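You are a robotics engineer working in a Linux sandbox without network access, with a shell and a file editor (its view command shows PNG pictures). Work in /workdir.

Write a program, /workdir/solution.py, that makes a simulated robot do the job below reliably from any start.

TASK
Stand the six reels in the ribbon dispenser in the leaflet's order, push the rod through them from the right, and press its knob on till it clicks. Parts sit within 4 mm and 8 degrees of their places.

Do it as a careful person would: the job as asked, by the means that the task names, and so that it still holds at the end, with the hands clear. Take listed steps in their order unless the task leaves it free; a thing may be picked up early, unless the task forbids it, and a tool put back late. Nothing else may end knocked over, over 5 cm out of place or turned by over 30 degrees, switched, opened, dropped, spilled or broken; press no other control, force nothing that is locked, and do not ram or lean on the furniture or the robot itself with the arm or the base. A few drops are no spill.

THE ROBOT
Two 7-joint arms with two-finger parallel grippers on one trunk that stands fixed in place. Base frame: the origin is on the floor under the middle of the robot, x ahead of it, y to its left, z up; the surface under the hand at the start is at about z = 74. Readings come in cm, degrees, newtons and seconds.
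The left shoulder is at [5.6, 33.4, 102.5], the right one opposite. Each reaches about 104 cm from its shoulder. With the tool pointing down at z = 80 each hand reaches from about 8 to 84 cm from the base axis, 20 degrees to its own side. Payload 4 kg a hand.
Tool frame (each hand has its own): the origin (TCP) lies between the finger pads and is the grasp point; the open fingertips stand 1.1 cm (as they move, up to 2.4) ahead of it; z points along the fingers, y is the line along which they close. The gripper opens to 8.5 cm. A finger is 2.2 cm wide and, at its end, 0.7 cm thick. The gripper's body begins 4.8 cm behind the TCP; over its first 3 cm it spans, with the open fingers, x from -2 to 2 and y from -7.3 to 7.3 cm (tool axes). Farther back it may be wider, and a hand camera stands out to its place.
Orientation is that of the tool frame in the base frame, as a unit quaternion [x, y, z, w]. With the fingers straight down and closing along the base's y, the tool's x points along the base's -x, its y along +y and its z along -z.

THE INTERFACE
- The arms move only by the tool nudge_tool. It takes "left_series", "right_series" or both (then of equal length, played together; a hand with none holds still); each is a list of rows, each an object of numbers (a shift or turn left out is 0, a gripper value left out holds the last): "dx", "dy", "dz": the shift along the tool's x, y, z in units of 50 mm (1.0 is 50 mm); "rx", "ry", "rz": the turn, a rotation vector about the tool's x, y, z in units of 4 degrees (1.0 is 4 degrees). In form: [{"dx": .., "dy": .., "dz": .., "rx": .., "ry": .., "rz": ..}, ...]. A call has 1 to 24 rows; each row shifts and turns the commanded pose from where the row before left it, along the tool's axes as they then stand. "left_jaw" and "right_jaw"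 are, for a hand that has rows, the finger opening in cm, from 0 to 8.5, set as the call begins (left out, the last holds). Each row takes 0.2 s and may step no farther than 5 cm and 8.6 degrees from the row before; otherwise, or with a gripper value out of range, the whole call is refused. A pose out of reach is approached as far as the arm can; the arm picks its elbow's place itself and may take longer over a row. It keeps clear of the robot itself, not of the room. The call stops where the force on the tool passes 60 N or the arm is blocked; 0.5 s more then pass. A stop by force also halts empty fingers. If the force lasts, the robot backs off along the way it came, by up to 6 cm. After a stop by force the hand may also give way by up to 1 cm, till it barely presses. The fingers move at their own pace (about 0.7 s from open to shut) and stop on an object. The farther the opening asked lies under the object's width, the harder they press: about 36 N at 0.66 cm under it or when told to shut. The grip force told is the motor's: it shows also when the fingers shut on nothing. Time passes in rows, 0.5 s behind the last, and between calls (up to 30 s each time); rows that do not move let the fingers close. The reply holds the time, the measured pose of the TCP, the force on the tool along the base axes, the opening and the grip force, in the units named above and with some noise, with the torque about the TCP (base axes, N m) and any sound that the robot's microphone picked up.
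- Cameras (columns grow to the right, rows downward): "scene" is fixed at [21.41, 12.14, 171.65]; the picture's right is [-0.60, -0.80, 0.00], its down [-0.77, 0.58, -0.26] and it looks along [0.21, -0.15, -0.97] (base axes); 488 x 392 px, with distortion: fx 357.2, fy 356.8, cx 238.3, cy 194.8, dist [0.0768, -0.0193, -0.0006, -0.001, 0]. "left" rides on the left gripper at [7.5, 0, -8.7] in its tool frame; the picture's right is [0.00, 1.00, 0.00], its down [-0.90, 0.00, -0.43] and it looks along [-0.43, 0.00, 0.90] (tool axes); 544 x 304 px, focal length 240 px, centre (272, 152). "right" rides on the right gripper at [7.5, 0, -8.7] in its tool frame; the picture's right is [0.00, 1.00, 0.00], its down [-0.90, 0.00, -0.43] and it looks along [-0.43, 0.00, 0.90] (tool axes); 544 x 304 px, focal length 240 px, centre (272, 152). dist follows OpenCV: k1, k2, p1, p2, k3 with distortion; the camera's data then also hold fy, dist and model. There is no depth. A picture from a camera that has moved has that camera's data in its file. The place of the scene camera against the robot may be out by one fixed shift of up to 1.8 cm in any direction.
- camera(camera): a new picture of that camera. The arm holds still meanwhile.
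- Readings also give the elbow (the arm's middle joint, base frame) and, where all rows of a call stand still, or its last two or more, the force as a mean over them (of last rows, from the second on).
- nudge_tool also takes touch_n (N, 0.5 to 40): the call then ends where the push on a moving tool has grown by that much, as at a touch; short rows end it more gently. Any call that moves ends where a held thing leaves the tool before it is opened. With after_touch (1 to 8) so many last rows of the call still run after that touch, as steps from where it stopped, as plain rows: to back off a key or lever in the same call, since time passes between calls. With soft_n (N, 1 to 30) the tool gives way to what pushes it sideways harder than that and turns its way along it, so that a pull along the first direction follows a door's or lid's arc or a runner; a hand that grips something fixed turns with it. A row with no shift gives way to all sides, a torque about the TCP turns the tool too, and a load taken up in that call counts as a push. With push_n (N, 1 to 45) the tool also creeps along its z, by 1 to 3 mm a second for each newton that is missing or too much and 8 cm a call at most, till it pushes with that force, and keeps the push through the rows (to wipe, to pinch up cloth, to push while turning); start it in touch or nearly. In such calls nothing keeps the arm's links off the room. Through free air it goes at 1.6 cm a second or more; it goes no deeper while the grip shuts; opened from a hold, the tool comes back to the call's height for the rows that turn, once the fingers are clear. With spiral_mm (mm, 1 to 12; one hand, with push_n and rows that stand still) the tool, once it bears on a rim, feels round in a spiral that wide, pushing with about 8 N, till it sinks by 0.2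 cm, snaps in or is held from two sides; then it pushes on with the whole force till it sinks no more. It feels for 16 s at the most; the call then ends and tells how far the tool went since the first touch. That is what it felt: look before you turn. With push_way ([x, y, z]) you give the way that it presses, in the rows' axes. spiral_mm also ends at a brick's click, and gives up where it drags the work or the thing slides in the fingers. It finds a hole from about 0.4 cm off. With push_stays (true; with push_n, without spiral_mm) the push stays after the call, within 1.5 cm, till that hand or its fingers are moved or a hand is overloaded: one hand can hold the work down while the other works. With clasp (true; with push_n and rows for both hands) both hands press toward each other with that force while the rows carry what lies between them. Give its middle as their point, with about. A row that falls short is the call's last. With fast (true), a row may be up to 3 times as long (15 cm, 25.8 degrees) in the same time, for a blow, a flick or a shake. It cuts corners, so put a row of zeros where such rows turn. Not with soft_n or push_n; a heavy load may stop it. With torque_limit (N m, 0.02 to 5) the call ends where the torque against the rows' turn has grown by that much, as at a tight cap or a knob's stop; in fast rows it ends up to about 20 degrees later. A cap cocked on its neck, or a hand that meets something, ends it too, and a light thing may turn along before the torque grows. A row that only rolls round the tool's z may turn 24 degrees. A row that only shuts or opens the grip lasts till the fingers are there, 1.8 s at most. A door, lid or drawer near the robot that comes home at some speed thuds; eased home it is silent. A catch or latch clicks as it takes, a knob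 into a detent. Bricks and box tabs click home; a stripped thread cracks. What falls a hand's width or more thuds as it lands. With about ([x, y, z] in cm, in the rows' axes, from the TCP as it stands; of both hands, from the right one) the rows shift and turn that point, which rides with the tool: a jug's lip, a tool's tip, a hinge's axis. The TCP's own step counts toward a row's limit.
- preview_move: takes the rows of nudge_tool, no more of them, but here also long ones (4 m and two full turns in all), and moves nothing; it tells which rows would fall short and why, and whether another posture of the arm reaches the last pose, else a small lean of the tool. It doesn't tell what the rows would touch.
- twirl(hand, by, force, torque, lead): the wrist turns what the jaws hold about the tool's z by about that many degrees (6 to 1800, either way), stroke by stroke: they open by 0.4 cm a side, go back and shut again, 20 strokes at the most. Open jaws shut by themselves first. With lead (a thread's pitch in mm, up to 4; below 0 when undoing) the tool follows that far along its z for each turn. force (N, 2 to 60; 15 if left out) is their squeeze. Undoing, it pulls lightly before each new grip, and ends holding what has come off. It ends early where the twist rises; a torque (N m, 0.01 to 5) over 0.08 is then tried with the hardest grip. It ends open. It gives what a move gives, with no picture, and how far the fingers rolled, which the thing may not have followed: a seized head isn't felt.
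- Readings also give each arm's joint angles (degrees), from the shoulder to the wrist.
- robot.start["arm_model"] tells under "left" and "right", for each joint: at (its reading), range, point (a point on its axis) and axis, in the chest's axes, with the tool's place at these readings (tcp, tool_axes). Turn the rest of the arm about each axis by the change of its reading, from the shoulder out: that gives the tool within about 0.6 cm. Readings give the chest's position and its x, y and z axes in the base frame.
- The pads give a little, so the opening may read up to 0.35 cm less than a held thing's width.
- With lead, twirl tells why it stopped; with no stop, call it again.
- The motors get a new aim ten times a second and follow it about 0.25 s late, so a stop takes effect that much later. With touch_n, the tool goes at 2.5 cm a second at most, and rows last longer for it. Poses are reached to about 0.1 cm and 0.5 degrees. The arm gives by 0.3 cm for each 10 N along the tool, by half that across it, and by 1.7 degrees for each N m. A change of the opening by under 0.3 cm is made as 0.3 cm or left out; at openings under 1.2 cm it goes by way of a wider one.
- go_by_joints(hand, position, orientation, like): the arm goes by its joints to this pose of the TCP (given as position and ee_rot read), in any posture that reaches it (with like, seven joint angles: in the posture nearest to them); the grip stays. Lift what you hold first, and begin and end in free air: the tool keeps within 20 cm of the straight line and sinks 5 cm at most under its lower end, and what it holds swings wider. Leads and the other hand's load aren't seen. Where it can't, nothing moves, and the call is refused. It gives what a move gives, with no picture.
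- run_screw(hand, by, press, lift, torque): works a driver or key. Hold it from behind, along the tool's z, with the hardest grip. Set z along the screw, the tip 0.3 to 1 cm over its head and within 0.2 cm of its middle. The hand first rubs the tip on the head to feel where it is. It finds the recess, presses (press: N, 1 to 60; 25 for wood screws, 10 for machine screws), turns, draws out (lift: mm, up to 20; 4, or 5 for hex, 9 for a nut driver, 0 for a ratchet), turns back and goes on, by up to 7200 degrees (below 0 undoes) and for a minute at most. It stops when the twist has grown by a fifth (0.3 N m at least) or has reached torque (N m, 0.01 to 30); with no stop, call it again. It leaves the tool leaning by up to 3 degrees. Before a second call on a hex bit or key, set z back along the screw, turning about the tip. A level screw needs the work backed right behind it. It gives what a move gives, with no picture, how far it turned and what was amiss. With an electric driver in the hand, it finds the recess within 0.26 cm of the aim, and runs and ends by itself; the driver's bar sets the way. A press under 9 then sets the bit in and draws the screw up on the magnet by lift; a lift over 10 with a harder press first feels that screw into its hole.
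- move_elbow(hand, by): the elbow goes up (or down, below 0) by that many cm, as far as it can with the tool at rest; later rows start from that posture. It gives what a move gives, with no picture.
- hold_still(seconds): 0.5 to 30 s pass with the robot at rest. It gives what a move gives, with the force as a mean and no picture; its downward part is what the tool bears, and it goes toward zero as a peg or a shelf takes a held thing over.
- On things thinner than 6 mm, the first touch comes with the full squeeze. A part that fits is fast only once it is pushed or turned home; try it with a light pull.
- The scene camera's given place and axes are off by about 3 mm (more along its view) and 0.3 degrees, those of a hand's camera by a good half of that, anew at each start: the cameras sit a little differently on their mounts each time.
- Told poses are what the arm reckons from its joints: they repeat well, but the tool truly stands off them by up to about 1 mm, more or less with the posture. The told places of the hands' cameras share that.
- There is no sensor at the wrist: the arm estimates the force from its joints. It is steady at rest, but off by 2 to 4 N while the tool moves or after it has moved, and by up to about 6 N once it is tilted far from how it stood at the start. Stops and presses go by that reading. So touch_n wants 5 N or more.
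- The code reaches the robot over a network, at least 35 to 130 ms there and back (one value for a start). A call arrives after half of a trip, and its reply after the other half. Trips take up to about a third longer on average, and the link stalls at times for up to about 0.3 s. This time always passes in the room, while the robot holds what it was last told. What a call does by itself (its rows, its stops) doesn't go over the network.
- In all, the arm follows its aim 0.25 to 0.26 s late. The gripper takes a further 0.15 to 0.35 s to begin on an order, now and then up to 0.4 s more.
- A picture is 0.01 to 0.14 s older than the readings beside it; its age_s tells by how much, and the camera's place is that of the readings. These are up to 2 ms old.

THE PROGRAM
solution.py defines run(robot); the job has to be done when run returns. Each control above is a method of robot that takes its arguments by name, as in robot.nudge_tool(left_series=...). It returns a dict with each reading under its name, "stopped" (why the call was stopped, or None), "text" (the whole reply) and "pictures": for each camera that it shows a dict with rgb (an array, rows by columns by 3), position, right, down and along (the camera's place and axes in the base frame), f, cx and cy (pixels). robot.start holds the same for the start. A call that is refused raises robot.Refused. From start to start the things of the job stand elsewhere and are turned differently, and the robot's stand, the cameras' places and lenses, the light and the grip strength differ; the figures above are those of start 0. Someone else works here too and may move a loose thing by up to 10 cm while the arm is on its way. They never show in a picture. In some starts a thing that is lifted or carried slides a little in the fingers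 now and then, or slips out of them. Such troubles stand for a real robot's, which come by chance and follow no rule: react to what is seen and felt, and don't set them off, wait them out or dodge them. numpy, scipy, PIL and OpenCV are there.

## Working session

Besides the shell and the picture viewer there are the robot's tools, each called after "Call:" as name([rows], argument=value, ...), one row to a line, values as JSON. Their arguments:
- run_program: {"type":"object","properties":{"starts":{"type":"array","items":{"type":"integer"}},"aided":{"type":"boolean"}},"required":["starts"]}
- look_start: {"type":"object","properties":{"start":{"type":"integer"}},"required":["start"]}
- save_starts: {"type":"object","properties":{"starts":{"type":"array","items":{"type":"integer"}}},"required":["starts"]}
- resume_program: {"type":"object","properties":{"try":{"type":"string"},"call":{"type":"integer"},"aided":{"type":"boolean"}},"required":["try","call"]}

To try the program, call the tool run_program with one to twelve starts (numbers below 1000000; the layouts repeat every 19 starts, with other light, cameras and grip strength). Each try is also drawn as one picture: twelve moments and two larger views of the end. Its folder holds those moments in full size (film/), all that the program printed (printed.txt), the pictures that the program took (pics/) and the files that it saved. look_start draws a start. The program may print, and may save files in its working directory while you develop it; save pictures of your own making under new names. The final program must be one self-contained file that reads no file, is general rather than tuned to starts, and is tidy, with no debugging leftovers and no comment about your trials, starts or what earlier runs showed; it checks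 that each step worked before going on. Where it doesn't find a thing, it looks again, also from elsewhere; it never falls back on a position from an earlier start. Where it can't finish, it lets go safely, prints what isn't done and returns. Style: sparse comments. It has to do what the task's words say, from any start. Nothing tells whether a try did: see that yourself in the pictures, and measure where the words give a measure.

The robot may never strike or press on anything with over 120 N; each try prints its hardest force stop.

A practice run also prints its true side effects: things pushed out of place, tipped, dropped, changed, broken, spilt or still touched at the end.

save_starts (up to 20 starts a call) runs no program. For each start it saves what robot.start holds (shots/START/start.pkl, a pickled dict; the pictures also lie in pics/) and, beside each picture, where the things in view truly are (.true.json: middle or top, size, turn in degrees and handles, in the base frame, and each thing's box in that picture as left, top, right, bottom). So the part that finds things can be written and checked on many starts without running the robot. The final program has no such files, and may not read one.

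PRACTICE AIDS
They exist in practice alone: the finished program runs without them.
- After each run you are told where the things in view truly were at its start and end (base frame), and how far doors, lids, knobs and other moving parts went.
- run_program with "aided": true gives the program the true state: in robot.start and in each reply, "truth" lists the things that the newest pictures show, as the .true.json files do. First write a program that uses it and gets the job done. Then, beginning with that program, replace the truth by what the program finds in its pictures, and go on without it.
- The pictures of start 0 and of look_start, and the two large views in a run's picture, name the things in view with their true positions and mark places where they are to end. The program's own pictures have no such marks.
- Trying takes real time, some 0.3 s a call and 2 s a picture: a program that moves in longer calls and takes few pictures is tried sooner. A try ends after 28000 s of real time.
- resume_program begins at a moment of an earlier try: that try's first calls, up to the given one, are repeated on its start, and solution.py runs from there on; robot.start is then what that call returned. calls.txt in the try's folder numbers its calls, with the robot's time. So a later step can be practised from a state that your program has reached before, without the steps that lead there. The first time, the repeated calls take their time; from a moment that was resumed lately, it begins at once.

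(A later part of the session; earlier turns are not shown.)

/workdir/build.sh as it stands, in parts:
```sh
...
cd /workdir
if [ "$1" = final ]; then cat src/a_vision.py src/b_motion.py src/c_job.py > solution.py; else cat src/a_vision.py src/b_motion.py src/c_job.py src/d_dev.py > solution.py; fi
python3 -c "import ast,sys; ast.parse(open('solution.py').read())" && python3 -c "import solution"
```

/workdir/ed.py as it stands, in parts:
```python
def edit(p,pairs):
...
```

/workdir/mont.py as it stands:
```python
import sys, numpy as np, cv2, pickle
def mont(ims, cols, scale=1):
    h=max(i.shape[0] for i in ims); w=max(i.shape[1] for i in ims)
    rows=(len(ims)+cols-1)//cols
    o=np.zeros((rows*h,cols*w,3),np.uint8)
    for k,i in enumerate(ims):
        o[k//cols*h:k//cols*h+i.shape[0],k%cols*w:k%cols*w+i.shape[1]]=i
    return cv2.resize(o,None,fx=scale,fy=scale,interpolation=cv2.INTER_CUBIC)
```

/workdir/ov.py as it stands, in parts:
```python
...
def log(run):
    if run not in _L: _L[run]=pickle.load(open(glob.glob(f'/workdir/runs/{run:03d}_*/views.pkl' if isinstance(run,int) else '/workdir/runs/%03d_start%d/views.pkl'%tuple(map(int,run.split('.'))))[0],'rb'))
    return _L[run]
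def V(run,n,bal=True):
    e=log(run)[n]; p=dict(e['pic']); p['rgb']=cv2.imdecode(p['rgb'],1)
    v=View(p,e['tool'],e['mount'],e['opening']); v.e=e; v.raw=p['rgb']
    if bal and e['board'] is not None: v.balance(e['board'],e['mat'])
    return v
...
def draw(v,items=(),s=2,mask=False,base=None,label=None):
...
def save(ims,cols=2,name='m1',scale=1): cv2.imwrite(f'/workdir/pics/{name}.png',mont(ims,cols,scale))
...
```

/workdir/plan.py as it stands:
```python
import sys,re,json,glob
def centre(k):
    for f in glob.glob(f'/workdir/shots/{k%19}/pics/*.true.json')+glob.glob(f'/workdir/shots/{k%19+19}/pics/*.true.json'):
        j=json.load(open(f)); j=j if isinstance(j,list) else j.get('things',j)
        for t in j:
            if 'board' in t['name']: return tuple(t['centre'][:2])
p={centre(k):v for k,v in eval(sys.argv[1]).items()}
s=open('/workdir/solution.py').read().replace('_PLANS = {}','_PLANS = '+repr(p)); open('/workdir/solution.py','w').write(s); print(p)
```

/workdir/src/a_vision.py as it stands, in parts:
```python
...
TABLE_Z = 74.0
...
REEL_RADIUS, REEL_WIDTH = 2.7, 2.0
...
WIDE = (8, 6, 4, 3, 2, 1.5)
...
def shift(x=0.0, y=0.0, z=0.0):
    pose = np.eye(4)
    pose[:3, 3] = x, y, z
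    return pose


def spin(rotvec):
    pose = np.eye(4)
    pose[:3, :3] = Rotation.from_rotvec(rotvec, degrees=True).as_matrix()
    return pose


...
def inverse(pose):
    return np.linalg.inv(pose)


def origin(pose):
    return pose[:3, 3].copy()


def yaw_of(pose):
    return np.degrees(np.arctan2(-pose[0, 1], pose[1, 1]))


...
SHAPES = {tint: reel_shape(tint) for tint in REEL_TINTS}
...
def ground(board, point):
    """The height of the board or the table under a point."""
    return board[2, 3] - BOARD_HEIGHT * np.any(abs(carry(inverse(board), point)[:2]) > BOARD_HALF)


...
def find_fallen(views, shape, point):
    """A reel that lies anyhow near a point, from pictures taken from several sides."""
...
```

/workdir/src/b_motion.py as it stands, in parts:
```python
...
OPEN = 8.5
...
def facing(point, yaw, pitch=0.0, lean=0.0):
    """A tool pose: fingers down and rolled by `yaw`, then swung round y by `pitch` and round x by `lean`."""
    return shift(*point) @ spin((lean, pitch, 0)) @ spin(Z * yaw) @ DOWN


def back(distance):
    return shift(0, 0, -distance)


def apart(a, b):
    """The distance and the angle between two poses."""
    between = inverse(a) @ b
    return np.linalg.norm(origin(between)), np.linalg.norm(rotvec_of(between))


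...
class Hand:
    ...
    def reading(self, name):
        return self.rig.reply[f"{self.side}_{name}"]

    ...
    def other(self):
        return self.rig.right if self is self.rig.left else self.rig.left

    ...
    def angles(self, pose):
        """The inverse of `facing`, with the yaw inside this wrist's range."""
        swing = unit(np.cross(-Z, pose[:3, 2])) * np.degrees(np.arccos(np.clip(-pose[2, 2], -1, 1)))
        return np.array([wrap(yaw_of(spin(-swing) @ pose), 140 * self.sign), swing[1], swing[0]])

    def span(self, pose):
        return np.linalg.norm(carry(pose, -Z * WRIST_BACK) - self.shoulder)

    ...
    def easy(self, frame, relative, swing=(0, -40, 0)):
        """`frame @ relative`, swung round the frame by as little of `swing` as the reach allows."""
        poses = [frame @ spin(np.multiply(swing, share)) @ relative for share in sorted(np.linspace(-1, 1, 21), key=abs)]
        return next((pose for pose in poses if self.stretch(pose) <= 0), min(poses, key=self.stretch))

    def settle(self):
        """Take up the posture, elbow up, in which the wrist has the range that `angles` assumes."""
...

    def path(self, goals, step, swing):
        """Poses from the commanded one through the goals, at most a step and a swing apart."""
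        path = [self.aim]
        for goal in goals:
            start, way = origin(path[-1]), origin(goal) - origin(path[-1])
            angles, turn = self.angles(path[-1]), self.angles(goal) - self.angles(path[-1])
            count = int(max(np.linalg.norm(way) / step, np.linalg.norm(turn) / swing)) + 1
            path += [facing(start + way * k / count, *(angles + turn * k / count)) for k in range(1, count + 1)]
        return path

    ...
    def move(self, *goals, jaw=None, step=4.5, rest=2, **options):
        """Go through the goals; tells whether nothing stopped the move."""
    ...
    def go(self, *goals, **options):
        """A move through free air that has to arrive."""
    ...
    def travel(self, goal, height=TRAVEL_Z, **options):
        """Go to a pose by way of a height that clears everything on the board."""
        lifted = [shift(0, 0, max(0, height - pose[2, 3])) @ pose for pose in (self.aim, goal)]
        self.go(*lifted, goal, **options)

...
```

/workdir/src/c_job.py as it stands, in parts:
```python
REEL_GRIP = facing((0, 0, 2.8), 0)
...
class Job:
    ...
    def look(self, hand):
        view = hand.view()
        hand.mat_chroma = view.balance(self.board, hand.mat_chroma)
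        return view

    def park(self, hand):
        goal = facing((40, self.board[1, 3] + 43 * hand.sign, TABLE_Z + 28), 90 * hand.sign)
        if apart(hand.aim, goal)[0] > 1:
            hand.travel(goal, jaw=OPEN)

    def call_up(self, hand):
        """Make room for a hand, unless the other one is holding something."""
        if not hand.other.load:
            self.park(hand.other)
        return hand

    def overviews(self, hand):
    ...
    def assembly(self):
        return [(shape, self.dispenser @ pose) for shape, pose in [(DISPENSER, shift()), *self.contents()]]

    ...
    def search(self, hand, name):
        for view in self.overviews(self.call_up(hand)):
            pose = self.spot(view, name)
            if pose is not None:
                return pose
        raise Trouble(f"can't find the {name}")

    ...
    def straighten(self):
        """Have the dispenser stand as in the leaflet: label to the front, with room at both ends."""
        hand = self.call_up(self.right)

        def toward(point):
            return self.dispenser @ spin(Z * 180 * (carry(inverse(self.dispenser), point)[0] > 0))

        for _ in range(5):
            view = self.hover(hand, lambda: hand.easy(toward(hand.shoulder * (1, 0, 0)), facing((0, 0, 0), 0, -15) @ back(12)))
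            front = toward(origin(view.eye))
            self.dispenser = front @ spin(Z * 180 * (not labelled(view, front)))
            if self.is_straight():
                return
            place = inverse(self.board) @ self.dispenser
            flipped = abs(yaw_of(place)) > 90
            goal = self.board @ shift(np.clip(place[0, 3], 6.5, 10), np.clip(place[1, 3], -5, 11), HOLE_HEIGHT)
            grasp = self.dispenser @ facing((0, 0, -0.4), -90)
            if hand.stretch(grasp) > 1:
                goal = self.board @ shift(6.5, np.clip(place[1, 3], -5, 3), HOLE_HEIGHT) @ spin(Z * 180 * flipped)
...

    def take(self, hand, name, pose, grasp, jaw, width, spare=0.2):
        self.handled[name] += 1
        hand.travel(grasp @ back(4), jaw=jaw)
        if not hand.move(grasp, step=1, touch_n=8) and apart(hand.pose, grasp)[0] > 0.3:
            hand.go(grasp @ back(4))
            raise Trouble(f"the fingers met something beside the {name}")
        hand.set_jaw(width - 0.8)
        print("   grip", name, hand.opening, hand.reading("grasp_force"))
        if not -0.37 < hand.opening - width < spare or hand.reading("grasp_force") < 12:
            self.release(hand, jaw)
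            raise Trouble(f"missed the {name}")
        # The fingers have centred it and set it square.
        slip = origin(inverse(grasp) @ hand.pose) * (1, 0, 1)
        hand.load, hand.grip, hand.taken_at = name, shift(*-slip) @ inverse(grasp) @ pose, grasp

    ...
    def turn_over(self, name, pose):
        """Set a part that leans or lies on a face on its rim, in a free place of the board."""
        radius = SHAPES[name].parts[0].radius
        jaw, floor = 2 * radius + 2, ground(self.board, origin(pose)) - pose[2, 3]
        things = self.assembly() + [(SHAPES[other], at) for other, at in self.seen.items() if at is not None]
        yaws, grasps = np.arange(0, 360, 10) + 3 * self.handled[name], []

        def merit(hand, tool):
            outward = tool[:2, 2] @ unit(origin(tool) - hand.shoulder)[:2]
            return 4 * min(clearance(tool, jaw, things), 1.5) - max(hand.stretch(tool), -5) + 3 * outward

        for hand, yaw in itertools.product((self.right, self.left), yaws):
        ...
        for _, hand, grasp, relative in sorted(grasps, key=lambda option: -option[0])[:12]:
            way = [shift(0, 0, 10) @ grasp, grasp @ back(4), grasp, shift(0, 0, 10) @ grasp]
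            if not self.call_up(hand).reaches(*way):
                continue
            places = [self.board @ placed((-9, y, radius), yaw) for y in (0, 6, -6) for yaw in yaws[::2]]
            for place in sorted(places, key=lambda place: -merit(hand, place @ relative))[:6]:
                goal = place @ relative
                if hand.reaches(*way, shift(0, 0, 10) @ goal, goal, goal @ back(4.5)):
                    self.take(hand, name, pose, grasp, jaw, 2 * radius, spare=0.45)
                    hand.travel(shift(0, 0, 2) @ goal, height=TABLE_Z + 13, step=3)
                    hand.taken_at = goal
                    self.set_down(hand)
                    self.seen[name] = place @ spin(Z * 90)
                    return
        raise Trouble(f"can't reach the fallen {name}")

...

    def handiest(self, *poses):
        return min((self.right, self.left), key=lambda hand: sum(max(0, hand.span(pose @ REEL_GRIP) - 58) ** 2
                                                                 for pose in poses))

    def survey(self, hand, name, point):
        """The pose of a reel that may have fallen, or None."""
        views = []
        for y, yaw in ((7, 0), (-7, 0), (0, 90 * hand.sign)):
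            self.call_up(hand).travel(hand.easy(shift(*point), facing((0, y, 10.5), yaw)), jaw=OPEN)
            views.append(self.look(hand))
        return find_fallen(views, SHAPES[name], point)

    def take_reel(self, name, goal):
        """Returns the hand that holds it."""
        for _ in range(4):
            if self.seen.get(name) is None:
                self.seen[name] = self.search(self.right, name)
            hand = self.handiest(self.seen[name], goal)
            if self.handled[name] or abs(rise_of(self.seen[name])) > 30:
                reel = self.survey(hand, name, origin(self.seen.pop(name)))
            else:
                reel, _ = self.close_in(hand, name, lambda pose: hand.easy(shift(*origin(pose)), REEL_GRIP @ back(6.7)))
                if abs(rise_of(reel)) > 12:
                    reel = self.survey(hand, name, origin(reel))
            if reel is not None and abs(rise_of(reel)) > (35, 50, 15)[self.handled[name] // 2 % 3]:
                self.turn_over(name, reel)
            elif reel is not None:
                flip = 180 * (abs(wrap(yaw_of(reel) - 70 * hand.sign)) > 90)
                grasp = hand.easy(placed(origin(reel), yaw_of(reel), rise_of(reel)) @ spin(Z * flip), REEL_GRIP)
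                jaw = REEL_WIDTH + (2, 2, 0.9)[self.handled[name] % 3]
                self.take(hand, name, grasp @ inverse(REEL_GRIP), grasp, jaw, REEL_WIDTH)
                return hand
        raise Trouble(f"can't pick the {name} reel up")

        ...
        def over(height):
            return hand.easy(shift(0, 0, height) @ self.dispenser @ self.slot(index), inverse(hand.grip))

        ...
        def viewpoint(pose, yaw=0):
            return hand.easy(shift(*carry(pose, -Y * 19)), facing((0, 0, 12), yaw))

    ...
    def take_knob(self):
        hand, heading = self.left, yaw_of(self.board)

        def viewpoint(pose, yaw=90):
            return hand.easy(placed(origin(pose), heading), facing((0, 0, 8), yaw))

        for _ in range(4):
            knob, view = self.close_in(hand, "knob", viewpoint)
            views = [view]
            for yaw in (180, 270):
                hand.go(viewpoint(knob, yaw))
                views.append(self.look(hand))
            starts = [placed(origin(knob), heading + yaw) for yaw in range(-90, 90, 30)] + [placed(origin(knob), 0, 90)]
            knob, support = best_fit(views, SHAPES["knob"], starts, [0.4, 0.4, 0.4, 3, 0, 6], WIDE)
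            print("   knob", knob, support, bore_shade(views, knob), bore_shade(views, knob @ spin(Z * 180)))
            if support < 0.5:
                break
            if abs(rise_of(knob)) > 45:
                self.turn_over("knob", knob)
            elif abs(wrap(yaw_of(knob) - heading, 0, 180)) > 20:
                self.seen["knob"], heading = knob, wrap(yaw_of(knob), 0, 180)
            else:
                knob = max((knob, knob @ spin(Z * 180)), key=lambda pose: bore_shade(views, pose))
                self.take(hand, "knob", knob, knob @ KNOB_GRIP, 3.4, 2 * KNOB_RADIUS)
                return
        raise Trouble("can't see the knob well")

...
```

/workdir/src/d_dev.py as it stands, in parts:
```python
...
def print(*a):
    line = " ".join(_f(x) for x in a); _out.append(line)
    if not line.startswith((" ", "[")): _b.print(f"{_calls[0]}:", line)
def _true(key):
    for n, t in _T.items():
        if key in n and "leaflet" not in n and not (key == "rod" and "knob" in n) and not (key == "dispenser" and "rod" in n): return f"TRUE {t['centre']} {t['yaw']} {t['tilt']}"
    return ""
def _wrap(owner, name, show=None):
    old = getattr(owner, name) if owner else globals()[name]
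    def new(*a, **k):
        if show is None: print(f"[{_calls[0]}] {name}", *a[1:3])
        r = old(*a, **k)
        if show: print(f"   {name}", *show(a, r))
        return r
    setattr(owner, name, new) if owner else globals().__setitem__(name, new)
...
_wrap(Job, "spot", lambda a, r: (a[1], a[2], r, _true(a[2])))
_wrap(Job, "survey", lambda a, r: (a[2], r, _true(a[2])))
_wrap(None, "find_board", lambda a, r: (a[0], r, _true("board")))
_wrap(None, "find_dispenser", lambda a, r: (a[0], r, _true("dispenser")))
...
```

Call:
run_program(starts=[12,6], aided=true)

```text
start 12: the program ran to its end; ended at 129 s after 77 calls; force stops 0; side effects: none; picture: runs/027_start12/film.png
truly, at the start (base frame, cm): ribbon dispenser middle [57.1, -9.7, 77.3], turned -91.0 degrees; white tulle reel middle [38.1, -32.5, 77.3], turned -1.0 degrees; teal tulle reel middle [39.3, 12.3, 77.3], turned -1.0 degrees; yellow satin reel middle [38.0, -37.7, 77.3], turned -1.0 degrees; pink lace reel middle [39.0, 1.9, 77.3], turned -1.0 degrees; brown velvet reel middle [38.3, -27.3, 77.3], turned -1.0 degrees; purple satin reel middle [39.1, 7.1, 77.3], turned -1.0 degrees; dispenser rod middle [46.3, -17.3, 76.6], turned 179.0 degrees; rod knob middle [46.8, 7.1, 76.2], turned 158.0 degrees; reel project board middle [48.0, -12.9, 75.3], turned -91.0 degrees; dispenser leaflet middle [81.0, -7.4, 87.3], turned -107.0 degrees
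truly, at the end (base frame, cm): ribbon dispenser middle [57.1, -9.7, 77.3], turned -91.0 degrees; white tulle reel middle [57.4, -1.3, 78.5], turned -1.0 degrees; teal tulle reel middle [39.3, 14.2, 76.3], turned 81.0 degrees; yellow satin reel middle [38.0, -37.7, 77.3], turned -1.0 degrees; pink lace reel middle [38.9, 1.8, 77.3], turned -2.0 degrees; brown velvet reel middle [38.3, -27.3, 77.3], turned -1.0 degrees; purple satin reel middle [39.1, 7.1, 77.3], turned -1.0 degrees; dispenser rod middle [46.3, -17.3, 76.6], turned 179.0 degrees; rod knob middle [46.8, 7.1, 76.2], turned 158.0 degrees
33: DROP teal [39.3  12.33 86.32] yaw -54.6 rise 89.2
35: Setback: the teal has slipped out of the right hand.
44: Setback: the right hand can't reach [39. 22. 86.].
53: Setback: the right hand can't reach [39. 22. 86.].
62: Setback: the right hand can't reach [39. 22. 86.].
71: Setback: the right hand can't reach [39. 22. 86.].
76: Not done: the reel for slot 2, the reel for slot 3, the reel for slot 4, the reel for slot 5, the reel for slot 6, the rod, the knob.
BAD knob-rod 24.41 cpu 13 views 19 END NOT DONE

start 6: the program ran to its end; ended at 577 s after 316 calls; force stops 0; side effects: none; picture: runs/027_start6/film.png
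truly, at the start (base frame, cm): ribbon dispenser middle [56.2, -6.8, 77.3], turned 78.0 degrees; white tulle reel middle [39.8, -24.0, 77.3], turned 0.0 degrees; teal tulle reel middle [39.4, 20.8, 77.3], turned 0.0 degrees; yellow satin reel middle [39.8, -29.2, 77.3], turned 0.0 degrees; pink lace reel middle [39.5, 10.4, 77.3], turned 0.0 degrees; brown velvet reel middle [39.7, -18.8, 77.3], turned 0.0 degrees; purple satin reel middle [39.4, 15.6, 77.3], turned 0.0 degrees; dispenser rod middle [47.4, -8.5, 76.6], turned -180.0 degrees; rod knob middle [47.2, 15.9, 76.2], turned 160.0 degrees; reel project board middle [49.0, -4.1, 75.3], turned -90.0 degrees; dispenser leaflet middle [81.3, -3.6, 87.3], turned -78.0 degrees
truly, at the end (base frame, cm): ribbon dispenser middle [55.4, -7.5, 77.3], turned -89.0 degrees; white tulle reel middle [55.5, 1.0, 78.5], turned 1.0 degrees; teal tulle reel middle [55.5, -2.3, 78.4], turned 1.0 degrees; yellow satin reel middle [55.5, -5.9, 78.5], turned 1.0 degrees; pink lace reel middle [55.6, -9.2, 78.5], turned 1.0 degrees; brown velvet reel middle [55.5, -12.7, 78.5], turned 1.0 degrees; purple satin reel middle [55.6, -16.0, 78.5], turned 1.0 degrees; dispenser rod middle [55.4, -8.7, 78.4], turned -179.0 degrees; rod knob middle [55.2, 5.4, 78.4], turned -179.0 degrees
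18: DROP dispenser [52.87 -6.9  82.78] yaw -177.2 rise 0.3
20: Setback: the dispenser has slipped out of the right hand.
111: DROP purple [47.59 -0.11 86.16] yaw 0.3 rise 0.1
113: Setback: the purple has slipped out of the right hand.
187: DROP rod [ 55.51 -16.7   78.49] yaw 0.7 rise -0.3
189: Setback: emulated loss.
245: DROP knob [49.47 14.18 84.39] yaw 166.4 rise -89.5
247: Setback: the knob has slipped out of the left hand.
315: Done.
GOOD knob-rod 14.1 cpu 16 views 65 END snapped
```

```bash
cd /workdir && grep -E "DROP|Setback|survey|turn_over|grip|!" runs/027_start12/log.txt | cut -c1-400 | sed -n 1,9p; grep -E "DROP|Setback|survey|turn_over|grip|knob|rod" runs/027_start6/log.txt | grep -v spot | cut -c1-170 | tail -42; python3 - <<'EOF'
from ov import *
for k,e in enumerate(log('27.12')): print(k,e['call'],e['side'],origin(e['tool']),round(yaw_of(e['tool'])),e['joints'])
EOF
```

```text
   grip white 2.00 16.60
   grip teal 2.00 16.80
DROP teal [39.3  12.33 86.32] yaw -54.6 rise 89.2
      !34 ['heard: thud'] [-0.6, 6.9, -6.2, 104.1, 0.7, 69.4, 84.3] [-15.5, 86.5, -47.9, 120.2, 75.3, -43.0, 117.0]
Setback: the teal has slipped out of the right hand.
      !42 ['right hand out of reach, approached as far as the arm can: row 8 (row 8: the arm would meet the other arm; short by 1.5 cm and 1.0 degrees)'] [-0.6, 6.9, -6.2, 104.1, 0.7, 69.3, 84.4] [72.8, 50.6, 38.7, 64.6, 151.8, -72.4, -37.5]
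      !43 ['right hand out of reach, approached as far as the arm can: row 1 (row 1: the arm would meet the other arm; short by 3.2 cm and 1.0 degrees)'] [-0.6, 6.9, -6.2, 104.1, 0.7, 69.4, 84.4] [72.8, 50.5, 38.7, 64.7, 151.8, -72.2, -37.4]
      !44 ['right hand out of reach, approached as far as the arm can: row 1 (row 1: the arm would meet the other arm; short by 3.3 cm and 1.0 degrees)'] [-0.6, 6.9, -6.2, 104.1, 0.7, 69.4, 84.4] [72.8, 50.5, 38.7, 64.7, 151.8, -72.2, -37.4]
Setback: the right hand can't reach [39. 22. 86.].
DROP purple [47.59 -0.11 86.16] yaw 0.3 rise 0.1
Setback: the purple has slipped out of the right hand.
   survey purple [49.26 -0.67 79.06] yaw -2.0 rise 11.1 TRUE [49.3, -0.7, 79.1] -11.0 80
   grip purple 2.00 28.30
[136] bring_rod
[141] take right rod
   grip rod 1.76 25.90
[149] thread_rod
   rod to dispenser [ -0.11 -14.34  -0.07] -0.23 -0.02 0.96 change [ 0.11 -0.06 -0.07]
   rod to dispenser [ -0.05 -12.45  -0.08] 0.40 -0.10 0.93 change [-0.01  0.06 -0.06]
DROP rod [ 55.51 -16.7   78.49] yaw 0.7 rise -0.3
Setback: emulated loss.
[190] retake_rod
[197] take right rod
   grip rod 1.80 27.10
[201] thread_rod
   rod to dispenser [ -0.1  -12.57  -0.05] -0.15 -0.07 0.93 change [ 0.13 -0.1  -0.07]
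[233] press_knob
[233] take_knob
   knob [47.15 15.93 76.13] yaw 1.3 rise -3.4 0.90 0.77 0.03
[239] take left knob
   grip knob 2.00 30.80
   knob in hand [-0.    0.09  0.2 ] 0.94
DROP knob [49.47 14.18 84.39] yaw 166.4 rise -89.5
Setback: the knob has slipped out of the left hand.
[248] press_knob
[248] take_knob
[248] search left knob
   knob [53.39 13.21 75.51] yaw -130.7 rise 89.4 0.82 -0.26 0.01
[257] turn_over knob [53.39 13.21 75.51] yaw -130.7 rise 89.4
[259] take left knob
   grip knob 1.96 27.70
   knob [ 39.93 -10.12  75.46] yaw 11.9 rise -1.0 0.65 0.85 0.01
[274] take left knob
   grip knob 2.00 30.60
   knob in hand [-0.01  0.13  0.27] 0.94
   knob in hand [0.01 0.11 0.23] 0.94
   knob on -0.04 0 0.80 (0.50, 4.40, -0.30)
   knob in hand [0.01 0.11 0.23] 0.94
   knob on -0.07 -0.20 0.32 (-0.40, 4.00, 1.10)
   inspect the rod [-0.08  0.1  -0.  ] 0.91
   inspect the knob [-0.1  -0.14 -0.  ] 0.94
0 0 left [ 43.28  15.45 109.28] 0 [-3.0, 17.6, -39.1, 81.1, 11.0, 85.2, 144.2]
1 0 right [ 48.86 -23.8  101.27] 0 [-25.7, 31.1, -60.5, 87.7, 27.5, 77.3, 142.6]
2 5 right [ 51.06 -13.1  105.4 ] -1 [10.9, 34.8, -21.1, 59.8, 6.6, 96.3, 149.2]
3 7 right [ 64.84 -24.55  94.42] -1 [-12.4, 33.8, -36.5, 92.7, 42.1, 41.4, 135.5]
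4 9 right [ 65.93 -15.57  92.6 ] -1 [1.3, 38.5, -32.6, 86.9, 45.6, 44.5, 125.2]
5 11 right [ 50.98 -13.21 105.49] -1 [1.0, 38.8, -44.2, 59.8, 19.3, 97.9, 140.2]
6 13 right [53.94 -9.63 89.96] -1 [2.3, 38.7, -45.3, 95.2, 47.0, 52.8, 112.2]
7 15 right [ 37.87 -32.46  86.77] 0 [-41.6, 29.4, -57.4, 123.3, 35.3, 45.9, 141.6]
8 20 right [57.17 -1.16 88.09] -1 [12.8, 55.5, -45.7, 62.9, 37.6, 75.4, 124.6]
9 26 right [57.39  3.81 88.28] -1 [19.7, 58.9, -44.1, 53.2, 36.9, 79.8, 124.4]
10 28 right [39.09 12.31 86.69] 0 [31.5, 51.5, -45.2, 75.1, 36.5, 68.2, 100.9]
11 39 right [ 50.99 -13.13 105.51] -1 [22.8, 32.8, 3.0, 60.6, 174.6, -96.2, -21.5]
12 41 right [53.94 -9.57 89.96] -1 [55.1, 33.9, 37.9, 97.4, 159.7, -42.6, -12.2]
13 48 right [ 50.9  -13.32 105.33] -2 [41.0, 35.7, 40.8, 62.3, 156.2, -99.5, -7.3]
14 50 right [53.9  -9.71 89.87] -1 [70.7, 46.7, 70.5, 98.1, 129.8, -55.9, 12.0]
15 57 right [ 51.   -13.3  105.41] -1 [50.2, 42.7, 66.9, 62.4, 141.7, -106.2, 3.6]
16 59 right [54.05 -9.6  89.93] -1 [73.1, 53.2, 80.4, 98.1, 120.9, -63.5, 18.2]
17 66 right [ 50.76 -13.33 105.48] -2 [52.6, 45.4, 75.3, 63.3, 136.8, -108.8, 7.2]
18 68 right [53.77 -9.75 89.99] -2 [73.9, 54.1, 82.1, 98.7, 120.1, -64.3, 18.4]
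```

```bash
cd /workdir && cat > e4.py <<'EOF'
from ed import edit
edit('src/b_motion.py',[
('''    def path(self, goals''','''    def unwind(self):
        """Take up that posture again if a steep tilt has turned the wrist over."""
        *_, roll, bend, _ = self.reading("joint angles")
        if not self.load and (bend < 0 or abs(roll) > 120):
            self.move(shift(0, 0, max(0, TABLE_Z + 28 - self.aim[2, 3])) @ self.aim)
            self.settle()

    def path(self, goals'''),
])
edit('src/c_job.py',[
('''        if not hand.other.load:
            self.park(hand.other)
        return hand''','''        if not hand.other.load:
            self.park(hand.other)
        hand.unwind()
        return hand'''),
('''        if apart(hand.aim, goal)[0] > 1:
''','''        hand.unwind()
        if apart(hand.aim, goal)[0] > 1:
'''),
])
edit('src/d_dev.py',[
('''_wrap(Job, "survey"''','''_wrap(Hand, "settle")
_wrap(Job, "survey"'''),
])
EOF
python3 e4.py && ./build.sh && python3 plan.py "{12: [('teal', 1, 0.3, 90), ('rod', 11.0, 1, 'lose'), ('knob', 1, 0.5, 90)], 3:[('white',1,0.5,0),('teal',1,0.75,0),('pink',1,0.5,0),('rod',1,1,0),('knob',2,0.7,0)], 9:[('yellow',1,0.5,0),('brown',1,0.7,30),('purple',1,0.8,0),('rod',2,0.6,0),('knob',1,0.7,0)], 15:[('dispenser',1,0.5,0),('white',1,0.7,0),('teal',1,0.5,20),('rod',3,0.6,0),('knob',3,0.7,0)]}"
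```

```text
{(48.0, -12.9): [('teal', 1, 0.3, 90), ('rod', 11.0, 1, 'lose'), ('knob', 1, 0.5, 90)], (36.7, -9.6): [('white', 1, 0.5, 0), ('teal', 1, 0.75, 0), ('pink', 1, 0.5, 0), ('rod', 1, 1, 0), ('knob', 2, 0.7, 0)], (52.8, -16.2): [('yellow', 1, 0.5, 0), ('brown', 1, 0.7, 30), ('purple', 1, 0.8, 0), ('rod', 2, 0.6, 0), ('knob', 1, 0.7, 0)], (37.7, -16.9): [('dispenser', 1, 0.5, 0), ('white', 1, 0.7, 0), ('teal', 1, 0.5, 20), ('rod', 3, 0.6, 0), ('knob', 3, 0.7, 0)]}
```

Call:
run_program(starts=[12,3,9,15], aided=true)

```text
start 12: the program ran to its end; ended at 140 s after 80 calls; force stops 0; side effects: none; picture: runs/028_start12/film.png
truly, at the start (base frame, cm): ribbon dispenser middle [57.1, -9.7, 77.3], turned -91.0 degrees; white tulle reel middle [38.1, -32.5, 77.3], turned -1.0 degrees; teal tulle reel middle [39.3, 12.3, 77.3], turned -1.0 degrees; yellow satin reel middle [38.0, -37.7, 77.3], turned -1.0 degrees; pink lace reel middle [39.0, 1.9, 77.3], turned -1.0 degrees; brown velvet reel middle [38.3, -27.3, 77.3], turned -1.0 degrees; purple satin reel middle [39.1, 7.1, 77.3], turned -1.0 degrees; dispenser rod middle [46.3, -17.3, 76.6], turned 179.0 degrees; rod knob middle [46.8, 7.1, 76.2], turned 158.0 degrees; reel project board middle [48.0, -12.9, 75.3], turned -91.0 degrees; dispenser leaflet middle [81.0, -7.4, 87.3], turned -107.0 degrees
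truly, at the end (base frame, cm): ribbon dispenser middle [57.1, -9.7, 77.3], turned -91.0 degrees; white tulle reel middle [57.4, -1.2, 78.4], turned -1.0 degrees; teal tulle reel middle [39.3, 14.2, 76.3], turned 83.0 degrees; yellow satin reel middle [38.0, -37.7, 77.3], turned -1.0 degrees; pink lace reel middle [39.0, 1.8, 77.3], turned -1.0 degrees; brown velvet reel middle [38.3, -27.3, 77.3], turned -1.0 degrees; purple satin reel middle [39.1, 7.1, 77.3], turned -1.0 degrees; dispenser rod middle [46.3, -17.3, 76.6], turned 179.0 degrees; rod knob middle [46.8, 7.1, 76.2], turned 158.0 degrees
33: DROP teal [39.33 12.25 86.4 ] yaw -64.7 rise 89.6
35: Setback: the teal has slipped out of the right hand.
46: Setback: the right hand can't reach [39. 22. 86.].
55: Setback: the right hand can't reach [39. 22. 86.].
64: Setback: the right hand can't reach [39. 21. 86.].
73: Setback: the right hand can't reach [39. 22. 86.].
79: Not done: the reel for slot 2, the reel for slot 3, the reel for slot 4, the reel for slot 5, the reel for slot 6, the rod, the knob.
BAD knob-rod 24.41 cpu 14 views 19 END NOT DONE

start 3: the program ran to its end; ended at 476 s after 275 calls; force stops 0; side effects: reel white is still touched; picture: runs/028_start3/film.png
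truly, at the start (base frame, cm): ribbon dispenser middle [46.7, -5.3, 77.3], turned 75.0 degrees; white tulle reel middle [27.0, -29.3, 77.3], turned -1.0 degrees; teal tulle reel middle [27.7, 15.5, 77.3], turned -1.0 degrees; yellow satin reel middle [27.0, -34.5, 77.3], turned -1.0 degrees; pink lace reel middle [27.5, 5.1, 77.3], turned -1.0 degrees; brown velvet reel middle [27.1, -24.1, 77.3], turned -1.0 degrees; purple satin reel middle [27.6, 10.3, 77.3], turned -1.0 degrees; dispenser rod middle [35.0, -14.0, 76.6], turned 179.0 degrees; rod knob middle [35.3, 10.5, 76.2], turned 159.0 degrees; reel project board middle [36.7, -9.6, 75.3], turned -91.0 degrees; dispenser leaflet middle [67.8, -19.9, 87.3], turned -93.0 degrees
truly, at the end (base frame, cm): ribbon dispenser middle [45.5, -5.6, 77.3], turned -91.0 degrees; white tulle reel middle [7.1, -0.3, 76.6], turned -159.0 degrees; teal tulle reel middle [27.7, 15.5, 77.3], turned -1.0 degrees; yellow satin reel middle [27.0, -34.5, 77.3], turned -1.0 degrees; pink lace reel middle [27.5, 5.1, 77.3], turned -1.0 degrees; brown velvet reel middle [27.1, -24.1, 77.3], turned -1.0 degrees; purple satin reel middle [27.6, 10.3, 77.3], turned -1.0 degrees; dispenser rod middle [35.0, -14.0, 76.6], turned 179.0 degrees; rod knob middle [35.3, 10.5, 76.2], turned 159.0 degrees
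18: Setback: the dispenser has slipped out of the right hand.
42: DROP white [ 34.16 -17.01  86.2 ] yaw -1.0 rise 0.0
44: Setback: the white has slipped out of the right hand.
118: Setback: can't pick the white reel up.
193: Setback: can't pick the white reel up.
269: Setback: can't pick the white reel up.
274: Not done: the reel for slot 1, the reel for slot 2, the reel for slot 3, the reel for slot 4, the reel for slot 5, the reel for slot 6, the rod, the knob.
BAD knob-rod 24.51 cpu 26 views 115 END NOT DONE

start 9: the program ran to its end; ended at 728 s after 382 calls; force stops 0; side effects: none; picture: runs/028_start9/film.png
truly, at the start (base frame, cm): ribbon dispenser middle [63.7, -5.4, 77.3], turned -89.0 degrees; white tulle reel middle [42.4, -35.5, 77.3], turned -3.0 degrees; teal tulle reel middle [44.8, 9.3, 77.3], turned -3.0 degrees; yellow satin reel middle [42.2, -40.7, 77.3], turned -3.0 degrees; pink lace reel middle [44.2, -1.1, 77.3], turned -3.0 degrees; brown velvet reel middle [42.7, -30.3, 77.3], turned -3.0 degrees; purple satin reel middle [44.5, 4.1, 77.3], turned -3.0 degrees; dispenser rod middle [51.0, -20.5, 76.6], turned 177.0 degrees; rod knob middle [52.2, 3.9, 76.2], turned 157.0 degrees; reel project board middle [52.8, -16.2, 75.3], turned -93.0 degrees
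truly, at the end (base frame, cm): ribbon dispenser middle [63.7, -5.5, 77.3], turned -89.0 degrees; white tulle reel middle [63.7, 2.9, 78.4], turned 1.0 degrees; teal tulle reel middle [63.8, -0.5, 78.4], turned 1.0 degrees; yellow satin reel middle [63.8, -3.9, 78.5], turned 1.0 degrees; pink lace reel middle [63.9, -7.2, 78.4], turned 1.0 degrees; brown velvet reel middle [63.9, -10.7, 78.5], turned -179.0 degrees; purple satin reel middle [63.8, -14.1, 78.5], turned 1.0 degrees; dispenser rod middle [63.8, -6.6, 78.4], turned -179.0 degrees; rod knob middle [61.1, 7.6, 75.7], turned -93.0 degrees
45: DROP yellow [ 50.64 -25.99  86.16] yaw -2.1 rise -0.2
47: Setback: the yellow has slipped out of the right hand.
116: DROP brown [ 55.3  -18.33  86.23] yaw -0.3 rise 29.9
118: Setback: the brown has slipped out of the right hand.
169: DROP purple [58.91 -9.23 86.26] yaw -0.3 rise -0.1
171: Setback: the purple has slipped out of the right hand.
207: DROP rod [ 58.44 -13.7   82.88] yaw -0.7 rise 0.0
209: Setback: the rod has slipped out of the right hand.
285: DROP knob [60.94  9.95 84.05] yaw -0.3 rise -1.0
287: Setback: the knob has slipped out of the left hand.
309: Setback: can't get a good look at the knob.
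331: Setback: can't get a good look at the knob.
352: Setback: can't get a good look at the knob.
373: Setback: can't get a good look at the knob.
381: Not done: the knob.
BAD knob-rod 14.7 cpu 25 views 112 END NOT DONE

start 15: the program ran to its end; ended at 208 s after 117 calls; force stops 0; side effects: none; picture: runs/028_start15/film.png
truly, at the start (base frame, cm): ribbon dispenser middle [48.5, -13.7, 77.3], turned -104.0 degrees; white tulle reel middle [27.4, -36.3, 77.3], turned -3.0 degrees; teal tulle reel middle [29.5, 8.5, 77.3], turned -3.0 degrees; yellow satin reel middle [27.2, -41.5, 77.3], turned -3.0 degrees; pink lace reel middle [29.0, -1.9, 77.3], turned -3.0 degrees; brown velvet reel middle [27.7, -31.1, 77.3], turned -3.0 degrees; purple satin reel middle [29.2, 3.3, 77.3], turned -3.0 degrees; dispenser rod middle [35.9, -21.3, 76.6], turned 177.0 degrees; rod knob middle [36.9, 3.2, 76.2], turned 157.0 degrees; reel project board middle [37.7, -16.9, 75.3], turned -93.0 degrees; dispenser leaflet middle [70.3, -9.6, 87.3], turned -81.0 degrees
truly, at the end (base frame, cm): ribbon dispenser middle [48.1, -13.8, 77.3], turned -92.0 degrees; white tulle reel middle [48.3, -5.4, 78.5], turned 178.0 degrees; teal tulle reel middle [41.6, 8.6, 75.6], turned 90.0 degrees; yellow satin reel middle [27.2, -41.5, 77.3], turned -3.0 degrees; pink lace reel middle [29.0, -1.9, 77.3], turned -3.0 degrees; brown velvet reel middle [27.7, -31.1, 77.3], turned -3.0 degrees; purple satin reel middle [29.2, 3.3, 77.3], turned -3.0 degrees; dispenser rod middle [35.9, -21.3, 76.6], turned 177.0 degrees; rod knob middle [37.4, 1.7, 76.2], turned -165.0 degrees
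17: DROP dispenser [ 48.56 -13.82  79.11] yaw -11.2 rise -0.4
31: DROP white [ 40.83 -16.69  86.21] yaw -2.6 rise 0.4
33: Setback: the white has slipped out of the right hand.
63: DROP teal [35.27  3.12 86.2 ] yaw -2.9 rise 19.9
65: Setback: the teal has slipped out of the right hand.
83: Setback: the fingers met something beside the teal.
93: Setback: the right hand can't reach [42. 16. 86.].
102: Setback: the right hand can't reach [42. 16. 86.].
111: Setback: the right hand can't reach [42. 15. 88.].
116: Not done: the reel for slot 2, the reel for slot 3, the reel for slot 4, the reel for slot 5, the reel for slot 6, the rod, the knob.
BAD knob-rod 23.05 cpu 19 views 28 END NOT DONE
```

```bash
cd /workdir && grep -E "DROP|Setback|survey|turn_over|grip|!" runs/028_start15/log.txt | cut -c1-250 | tail -16 | head -9;  grep -E "spot v[0-9]+ knob" runs/028_start9/log.txt | tail -12 | head -6 | cut -c1-200; grep -E "!1[678]" runs/028_start3/log.txt | cut -c1-250 | head -3; python3 - <<'EOF'
from ov import *
L=log('28.9'); ks=[k for k,e in enumerate(L) if 287<e['call']<309]; print(ks)
a=[draw(V('28.9',k),s=1,label=k) for k in ks[2:5]]
L=log('28.15'); ks=[k for k,e in enumerate(L) if 65<e['call']<83]; print(ks)
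save(a+[draw(V('28.15',k),s=1,label=k) for k in ks[-3:]],3)
EOF
```

```text
   survey teal [35.84  6.51 76.14] yaw 10.1 rise 73.9 TRUE [35.8, 6.4, 76.1] 83.0 168
[77] turn_over teal [35.84  6.51 76.14] yaw 10.1 rise 73.9
      !82 ["stopped in row 4 (right hand): the force on the tool changed by as much as was asked; the commanded pose now lies on the row's line, as far along as the tool got"] [4.6, 7.5, -7.8, 103.6, 1.2, 68.8, 77.3] [25.4, 46.4, -12.5, 102.6, -36.0,
Setback: the fingers met something beside the teal.
      !91 ['right hand out of reach, approached as far as the arm can: row 8 (row 8: the arm would meet the other arm; short by 3.3 cm and 2.0 degrees)'] [4.6, 7.5, -7.8, 103.6, 1.2, 68.8, 77.3] [30.7, 51.9, -46.4, 69.8, 38.2, 72.7, 103.3]
      !92 ['right hand out of reach, approached as far as the arm can: row 1 (row 1: the arm would meet the other arm; short by 4.5 cm and 2.0 degrees)'] [4.6, 7.5, -7.8, 103.6, 1.2, 68.8, 77.2] [30.7, 51.8, -46.5, 69.9, 38.2, 72.7, 103.4]
      !93 ['right hand out of reach, approached as far as the arm can: row 1 (row 1: the arm would meet the other arm; short by 4.5 cm and 1.0 degrees)'] [4.6, 7.5, -7.8, 103.6, 1.2, 68.8, 77.2] [30.7, 51.8, -46.5, 69.9, 38.2, 72.7, 103.4]
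Setback: the right hand can't reach [42. 16. 86.].
      !100 ['right hand out of reach, approached as far as the arm can: row 8 (row 8: the arm would meet the other arm; short by 3.3 cm and 2.0 degrees)'] [4.6, 7.5, -7.9, 103.6, 1.2, 68.8, 77.2] [30.4, 51.8, -47.0, 70.0, 38.8, 72.7, 102.9]
   spot v100 knob [61.13  7.25 75.51] yaw -1.3 rise -0.0 TRUE [61.1, 7.6, 75.7] -93.0 0
   spot v101 knob None TRUE [61.1, 7.6, 75.7] -93.0 0
   spot v102 knob [61.02  7.59 75.61] yaw 161.4 rise 90.0 TRUE [61.1, 7.6, 75.7] -93.0 0
   spot v103 knob None TRUE [61.1, 7.6, 75.7] -93.0 0
   spot v104 knob [61.09  7.59 75.61] yaw 152.5 rise 90.0 TRUE [61.1, 7.6, 75.7] -93.0 0
   spot v105 knob None TRUE [61.1, 7.6, 75.7] -93.0 0
      !18 ['stopped in row 7 (right hand): the held thing left the tool; the commanded pose is now the measured one'] [-5.6, 6.3, -5.4, 105.0, 0.7, 68.3, 89.8] [65.9, 40.6, 45.4, 105.9, -37.9, 49.6, -107.2]
[72, 73, 74, 75, 76, 77, 78, 79, 80]
[17, 18, 19, 20, 21]
```

View /workdir/pics/m1.png

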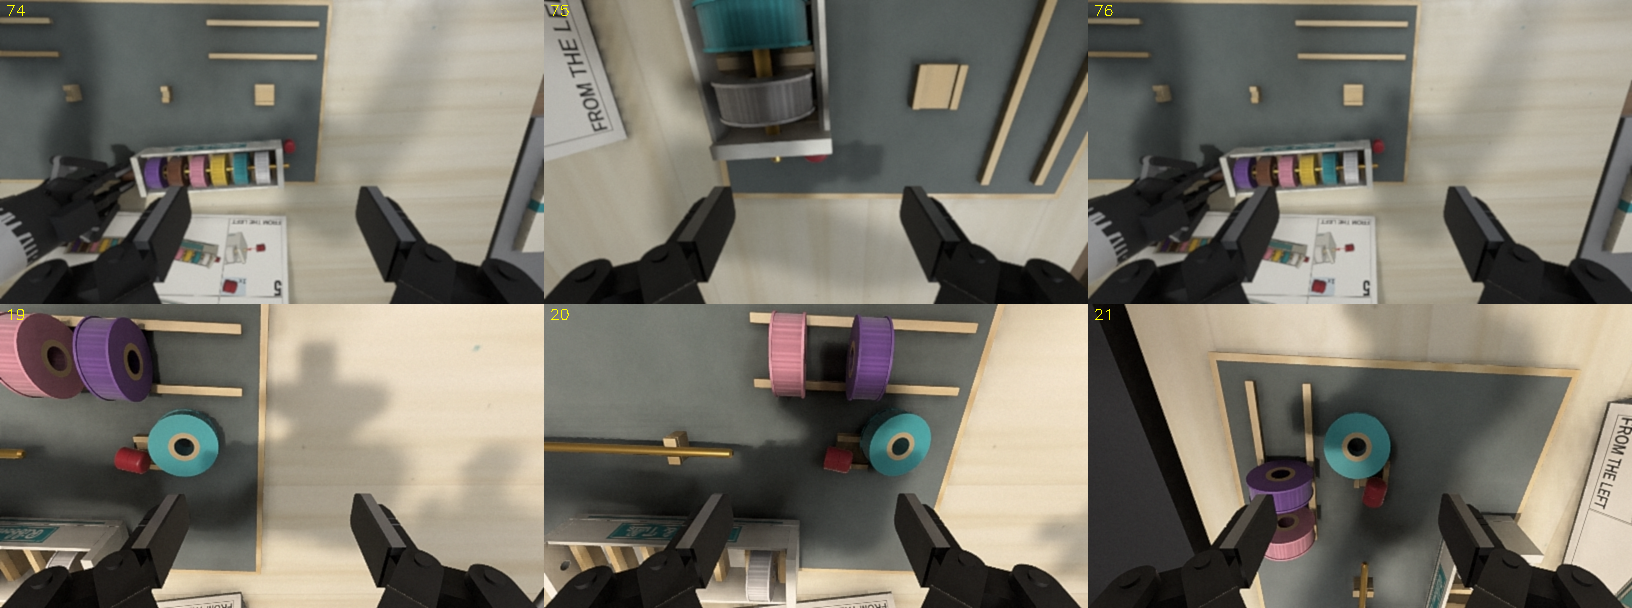

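```bash
cd /workdir && cat > e5.py <<'EOF'
from ed import edit
edit('src/c_job.py',[
('''    def take(self, hand, name, pose, grasp, jaw, width, spare=0.2):''','''    def take(self, hand, name, pose, grasp, jaw, width, leeway=1.0):'''),
("hand.opening - width < spare or","hand.opening - width < 0.2 * leeway or"),
("apart(hand.pose, grasp)[0] > 0.3:","apart(hand.pose, grasp)[0] > 0.3 * leeway:"),
("2 * radius, spare=0.45)","2 * radius, leeway=2.5)"),
("jaw, floor = 2 * radius + 2, ground(self.board, origin(pose)) - pose[2, 3]","jaw, floor = 2 * radius + 1.2, ground(self.board, origin(pose)) - pose[2, 3]"),
('''        for _ in range(5):
            if pose is None:
                pose = self.search(hand, name)
            self.call_up(hand).travel(viewpoint(pose), jaw=OPEN)''','''        for roll in (0, 0, 180, 180, 90):
            if pose is None:
                pose = self.search(hand, name)
            self.call_up(hand).travel(viewpoint(pose) @ spin(Z * roll), jaw=OPEN)'''),
(('    def handiest(','    def take_reel('),'''    def handiest(self, *poses):
        def effort(hand):
            across = max(-hand.sign * (pose[1, 3] - self.board[1, 3]) for pose in poses)
            return 1000 * (across > 27) + sum(max(0, hand.span(pose @ REEL_GRIP) - 58) ** 2 for pose in poses)

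        return min((self.right, self.left), key=effort)

    def survey(self, name, point):
        """The pose of a reel that may have fallen, or None."""
        hand, views = self.call_up(self.left if point[1] > self.board[1, 3] + 8 else self.right), []
        for y, yaw in ((7, 0), (-7, 0), (0, 90 * hand.sign)):
            hand.travel(hand.easy(shift(*point), facing((0, y, 10.5), yaw)), jaw=OPEN)
            views.append(self.look(hand))
        return find_fallen(views, SHAPES[name], point)

'''),
("self.survey(hand, name, origin(self.seen.pop(name)))","self.survey(name, origin(self.seen.pop(name)))"),
("self.survey(hand, name, origin(reel))","self.survey(name, origin(reel))"),
("self.take(hand, name, grasp @ inverse(REEL_GRIP), grasp, jaw, REEL_WIDTH)","self.take(self.call_up(hand), name, grasp @ inverse(REEL_GRIP), grasp, jaw, REEL_WIDTH)"),
('''            views = [view]
            for yaw in (180, 270):
                hand.go(viewpoint(knob, yaw))
                views.append(self.look(hand))
''','''            views = [view]
            for yaw in (180, 270 if hand.angles(hand.aim)[0] < 180 else 90):
                hand.go(viewpoint(knob, yaw))
                views.append(self.look(hand))
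'''),
('''starts, [0.4, 0.4, 0.4, 3, 0, 6], WIDE)''','''starts, [0.4, 0.4, 0.4, 3, 0, 6], WIDE, blockers=self.assembly())'''),
('''        self.handled[name] += 1
        hand.travel(grasp @ back(4), jaw=jaw)''','''        self.handled[name] += 1
        self.call_up(hand).travel(grasp @ back(4), jaw=jaw)'''),
("self.take(self.call_up(hand), name, grasp","self.take(hand, name, grasp"),
])
edit('src/d_dev.py',[
("lambda a, r: (a[2], r, _true(a[2])))\n_wrap(None","lambda a, r: (a[1], r, _true(a[1])))\n_wrap(None"),
])
EOF
python3 e5.py && ./build.sh && grep -n "survey" src/d_dev.py && python3 plan.py "{12: [('teal', 1, 0.3, 90), ('rod', 11.0, 1, 'lose'), ('knob', 1, 0.5, 90)], 9:[('knob',1,0.7,0)], 15:[('teal',1,0.5,20),('rod',3,0.6,0),('knob',3,0.7,0)]}"
```

```text
59:_wrap(Job, "survey", lambda a, r: (a[1], r, _true(a[1])))
{(48.0, -12.9): [('teal', 1, 0.3, 90), ('rod', 11.0, 1, 'lose'), ('knob', 1, 0.5, 90)], (52.8, -16.2): [('knob', 1, 0.7, 0)], (37.7, -16.9): [('teal', 1, 0.5, 20), ('rod', 3, 0.6, 0), ('knob', 3, 0.7, 0)]}
```

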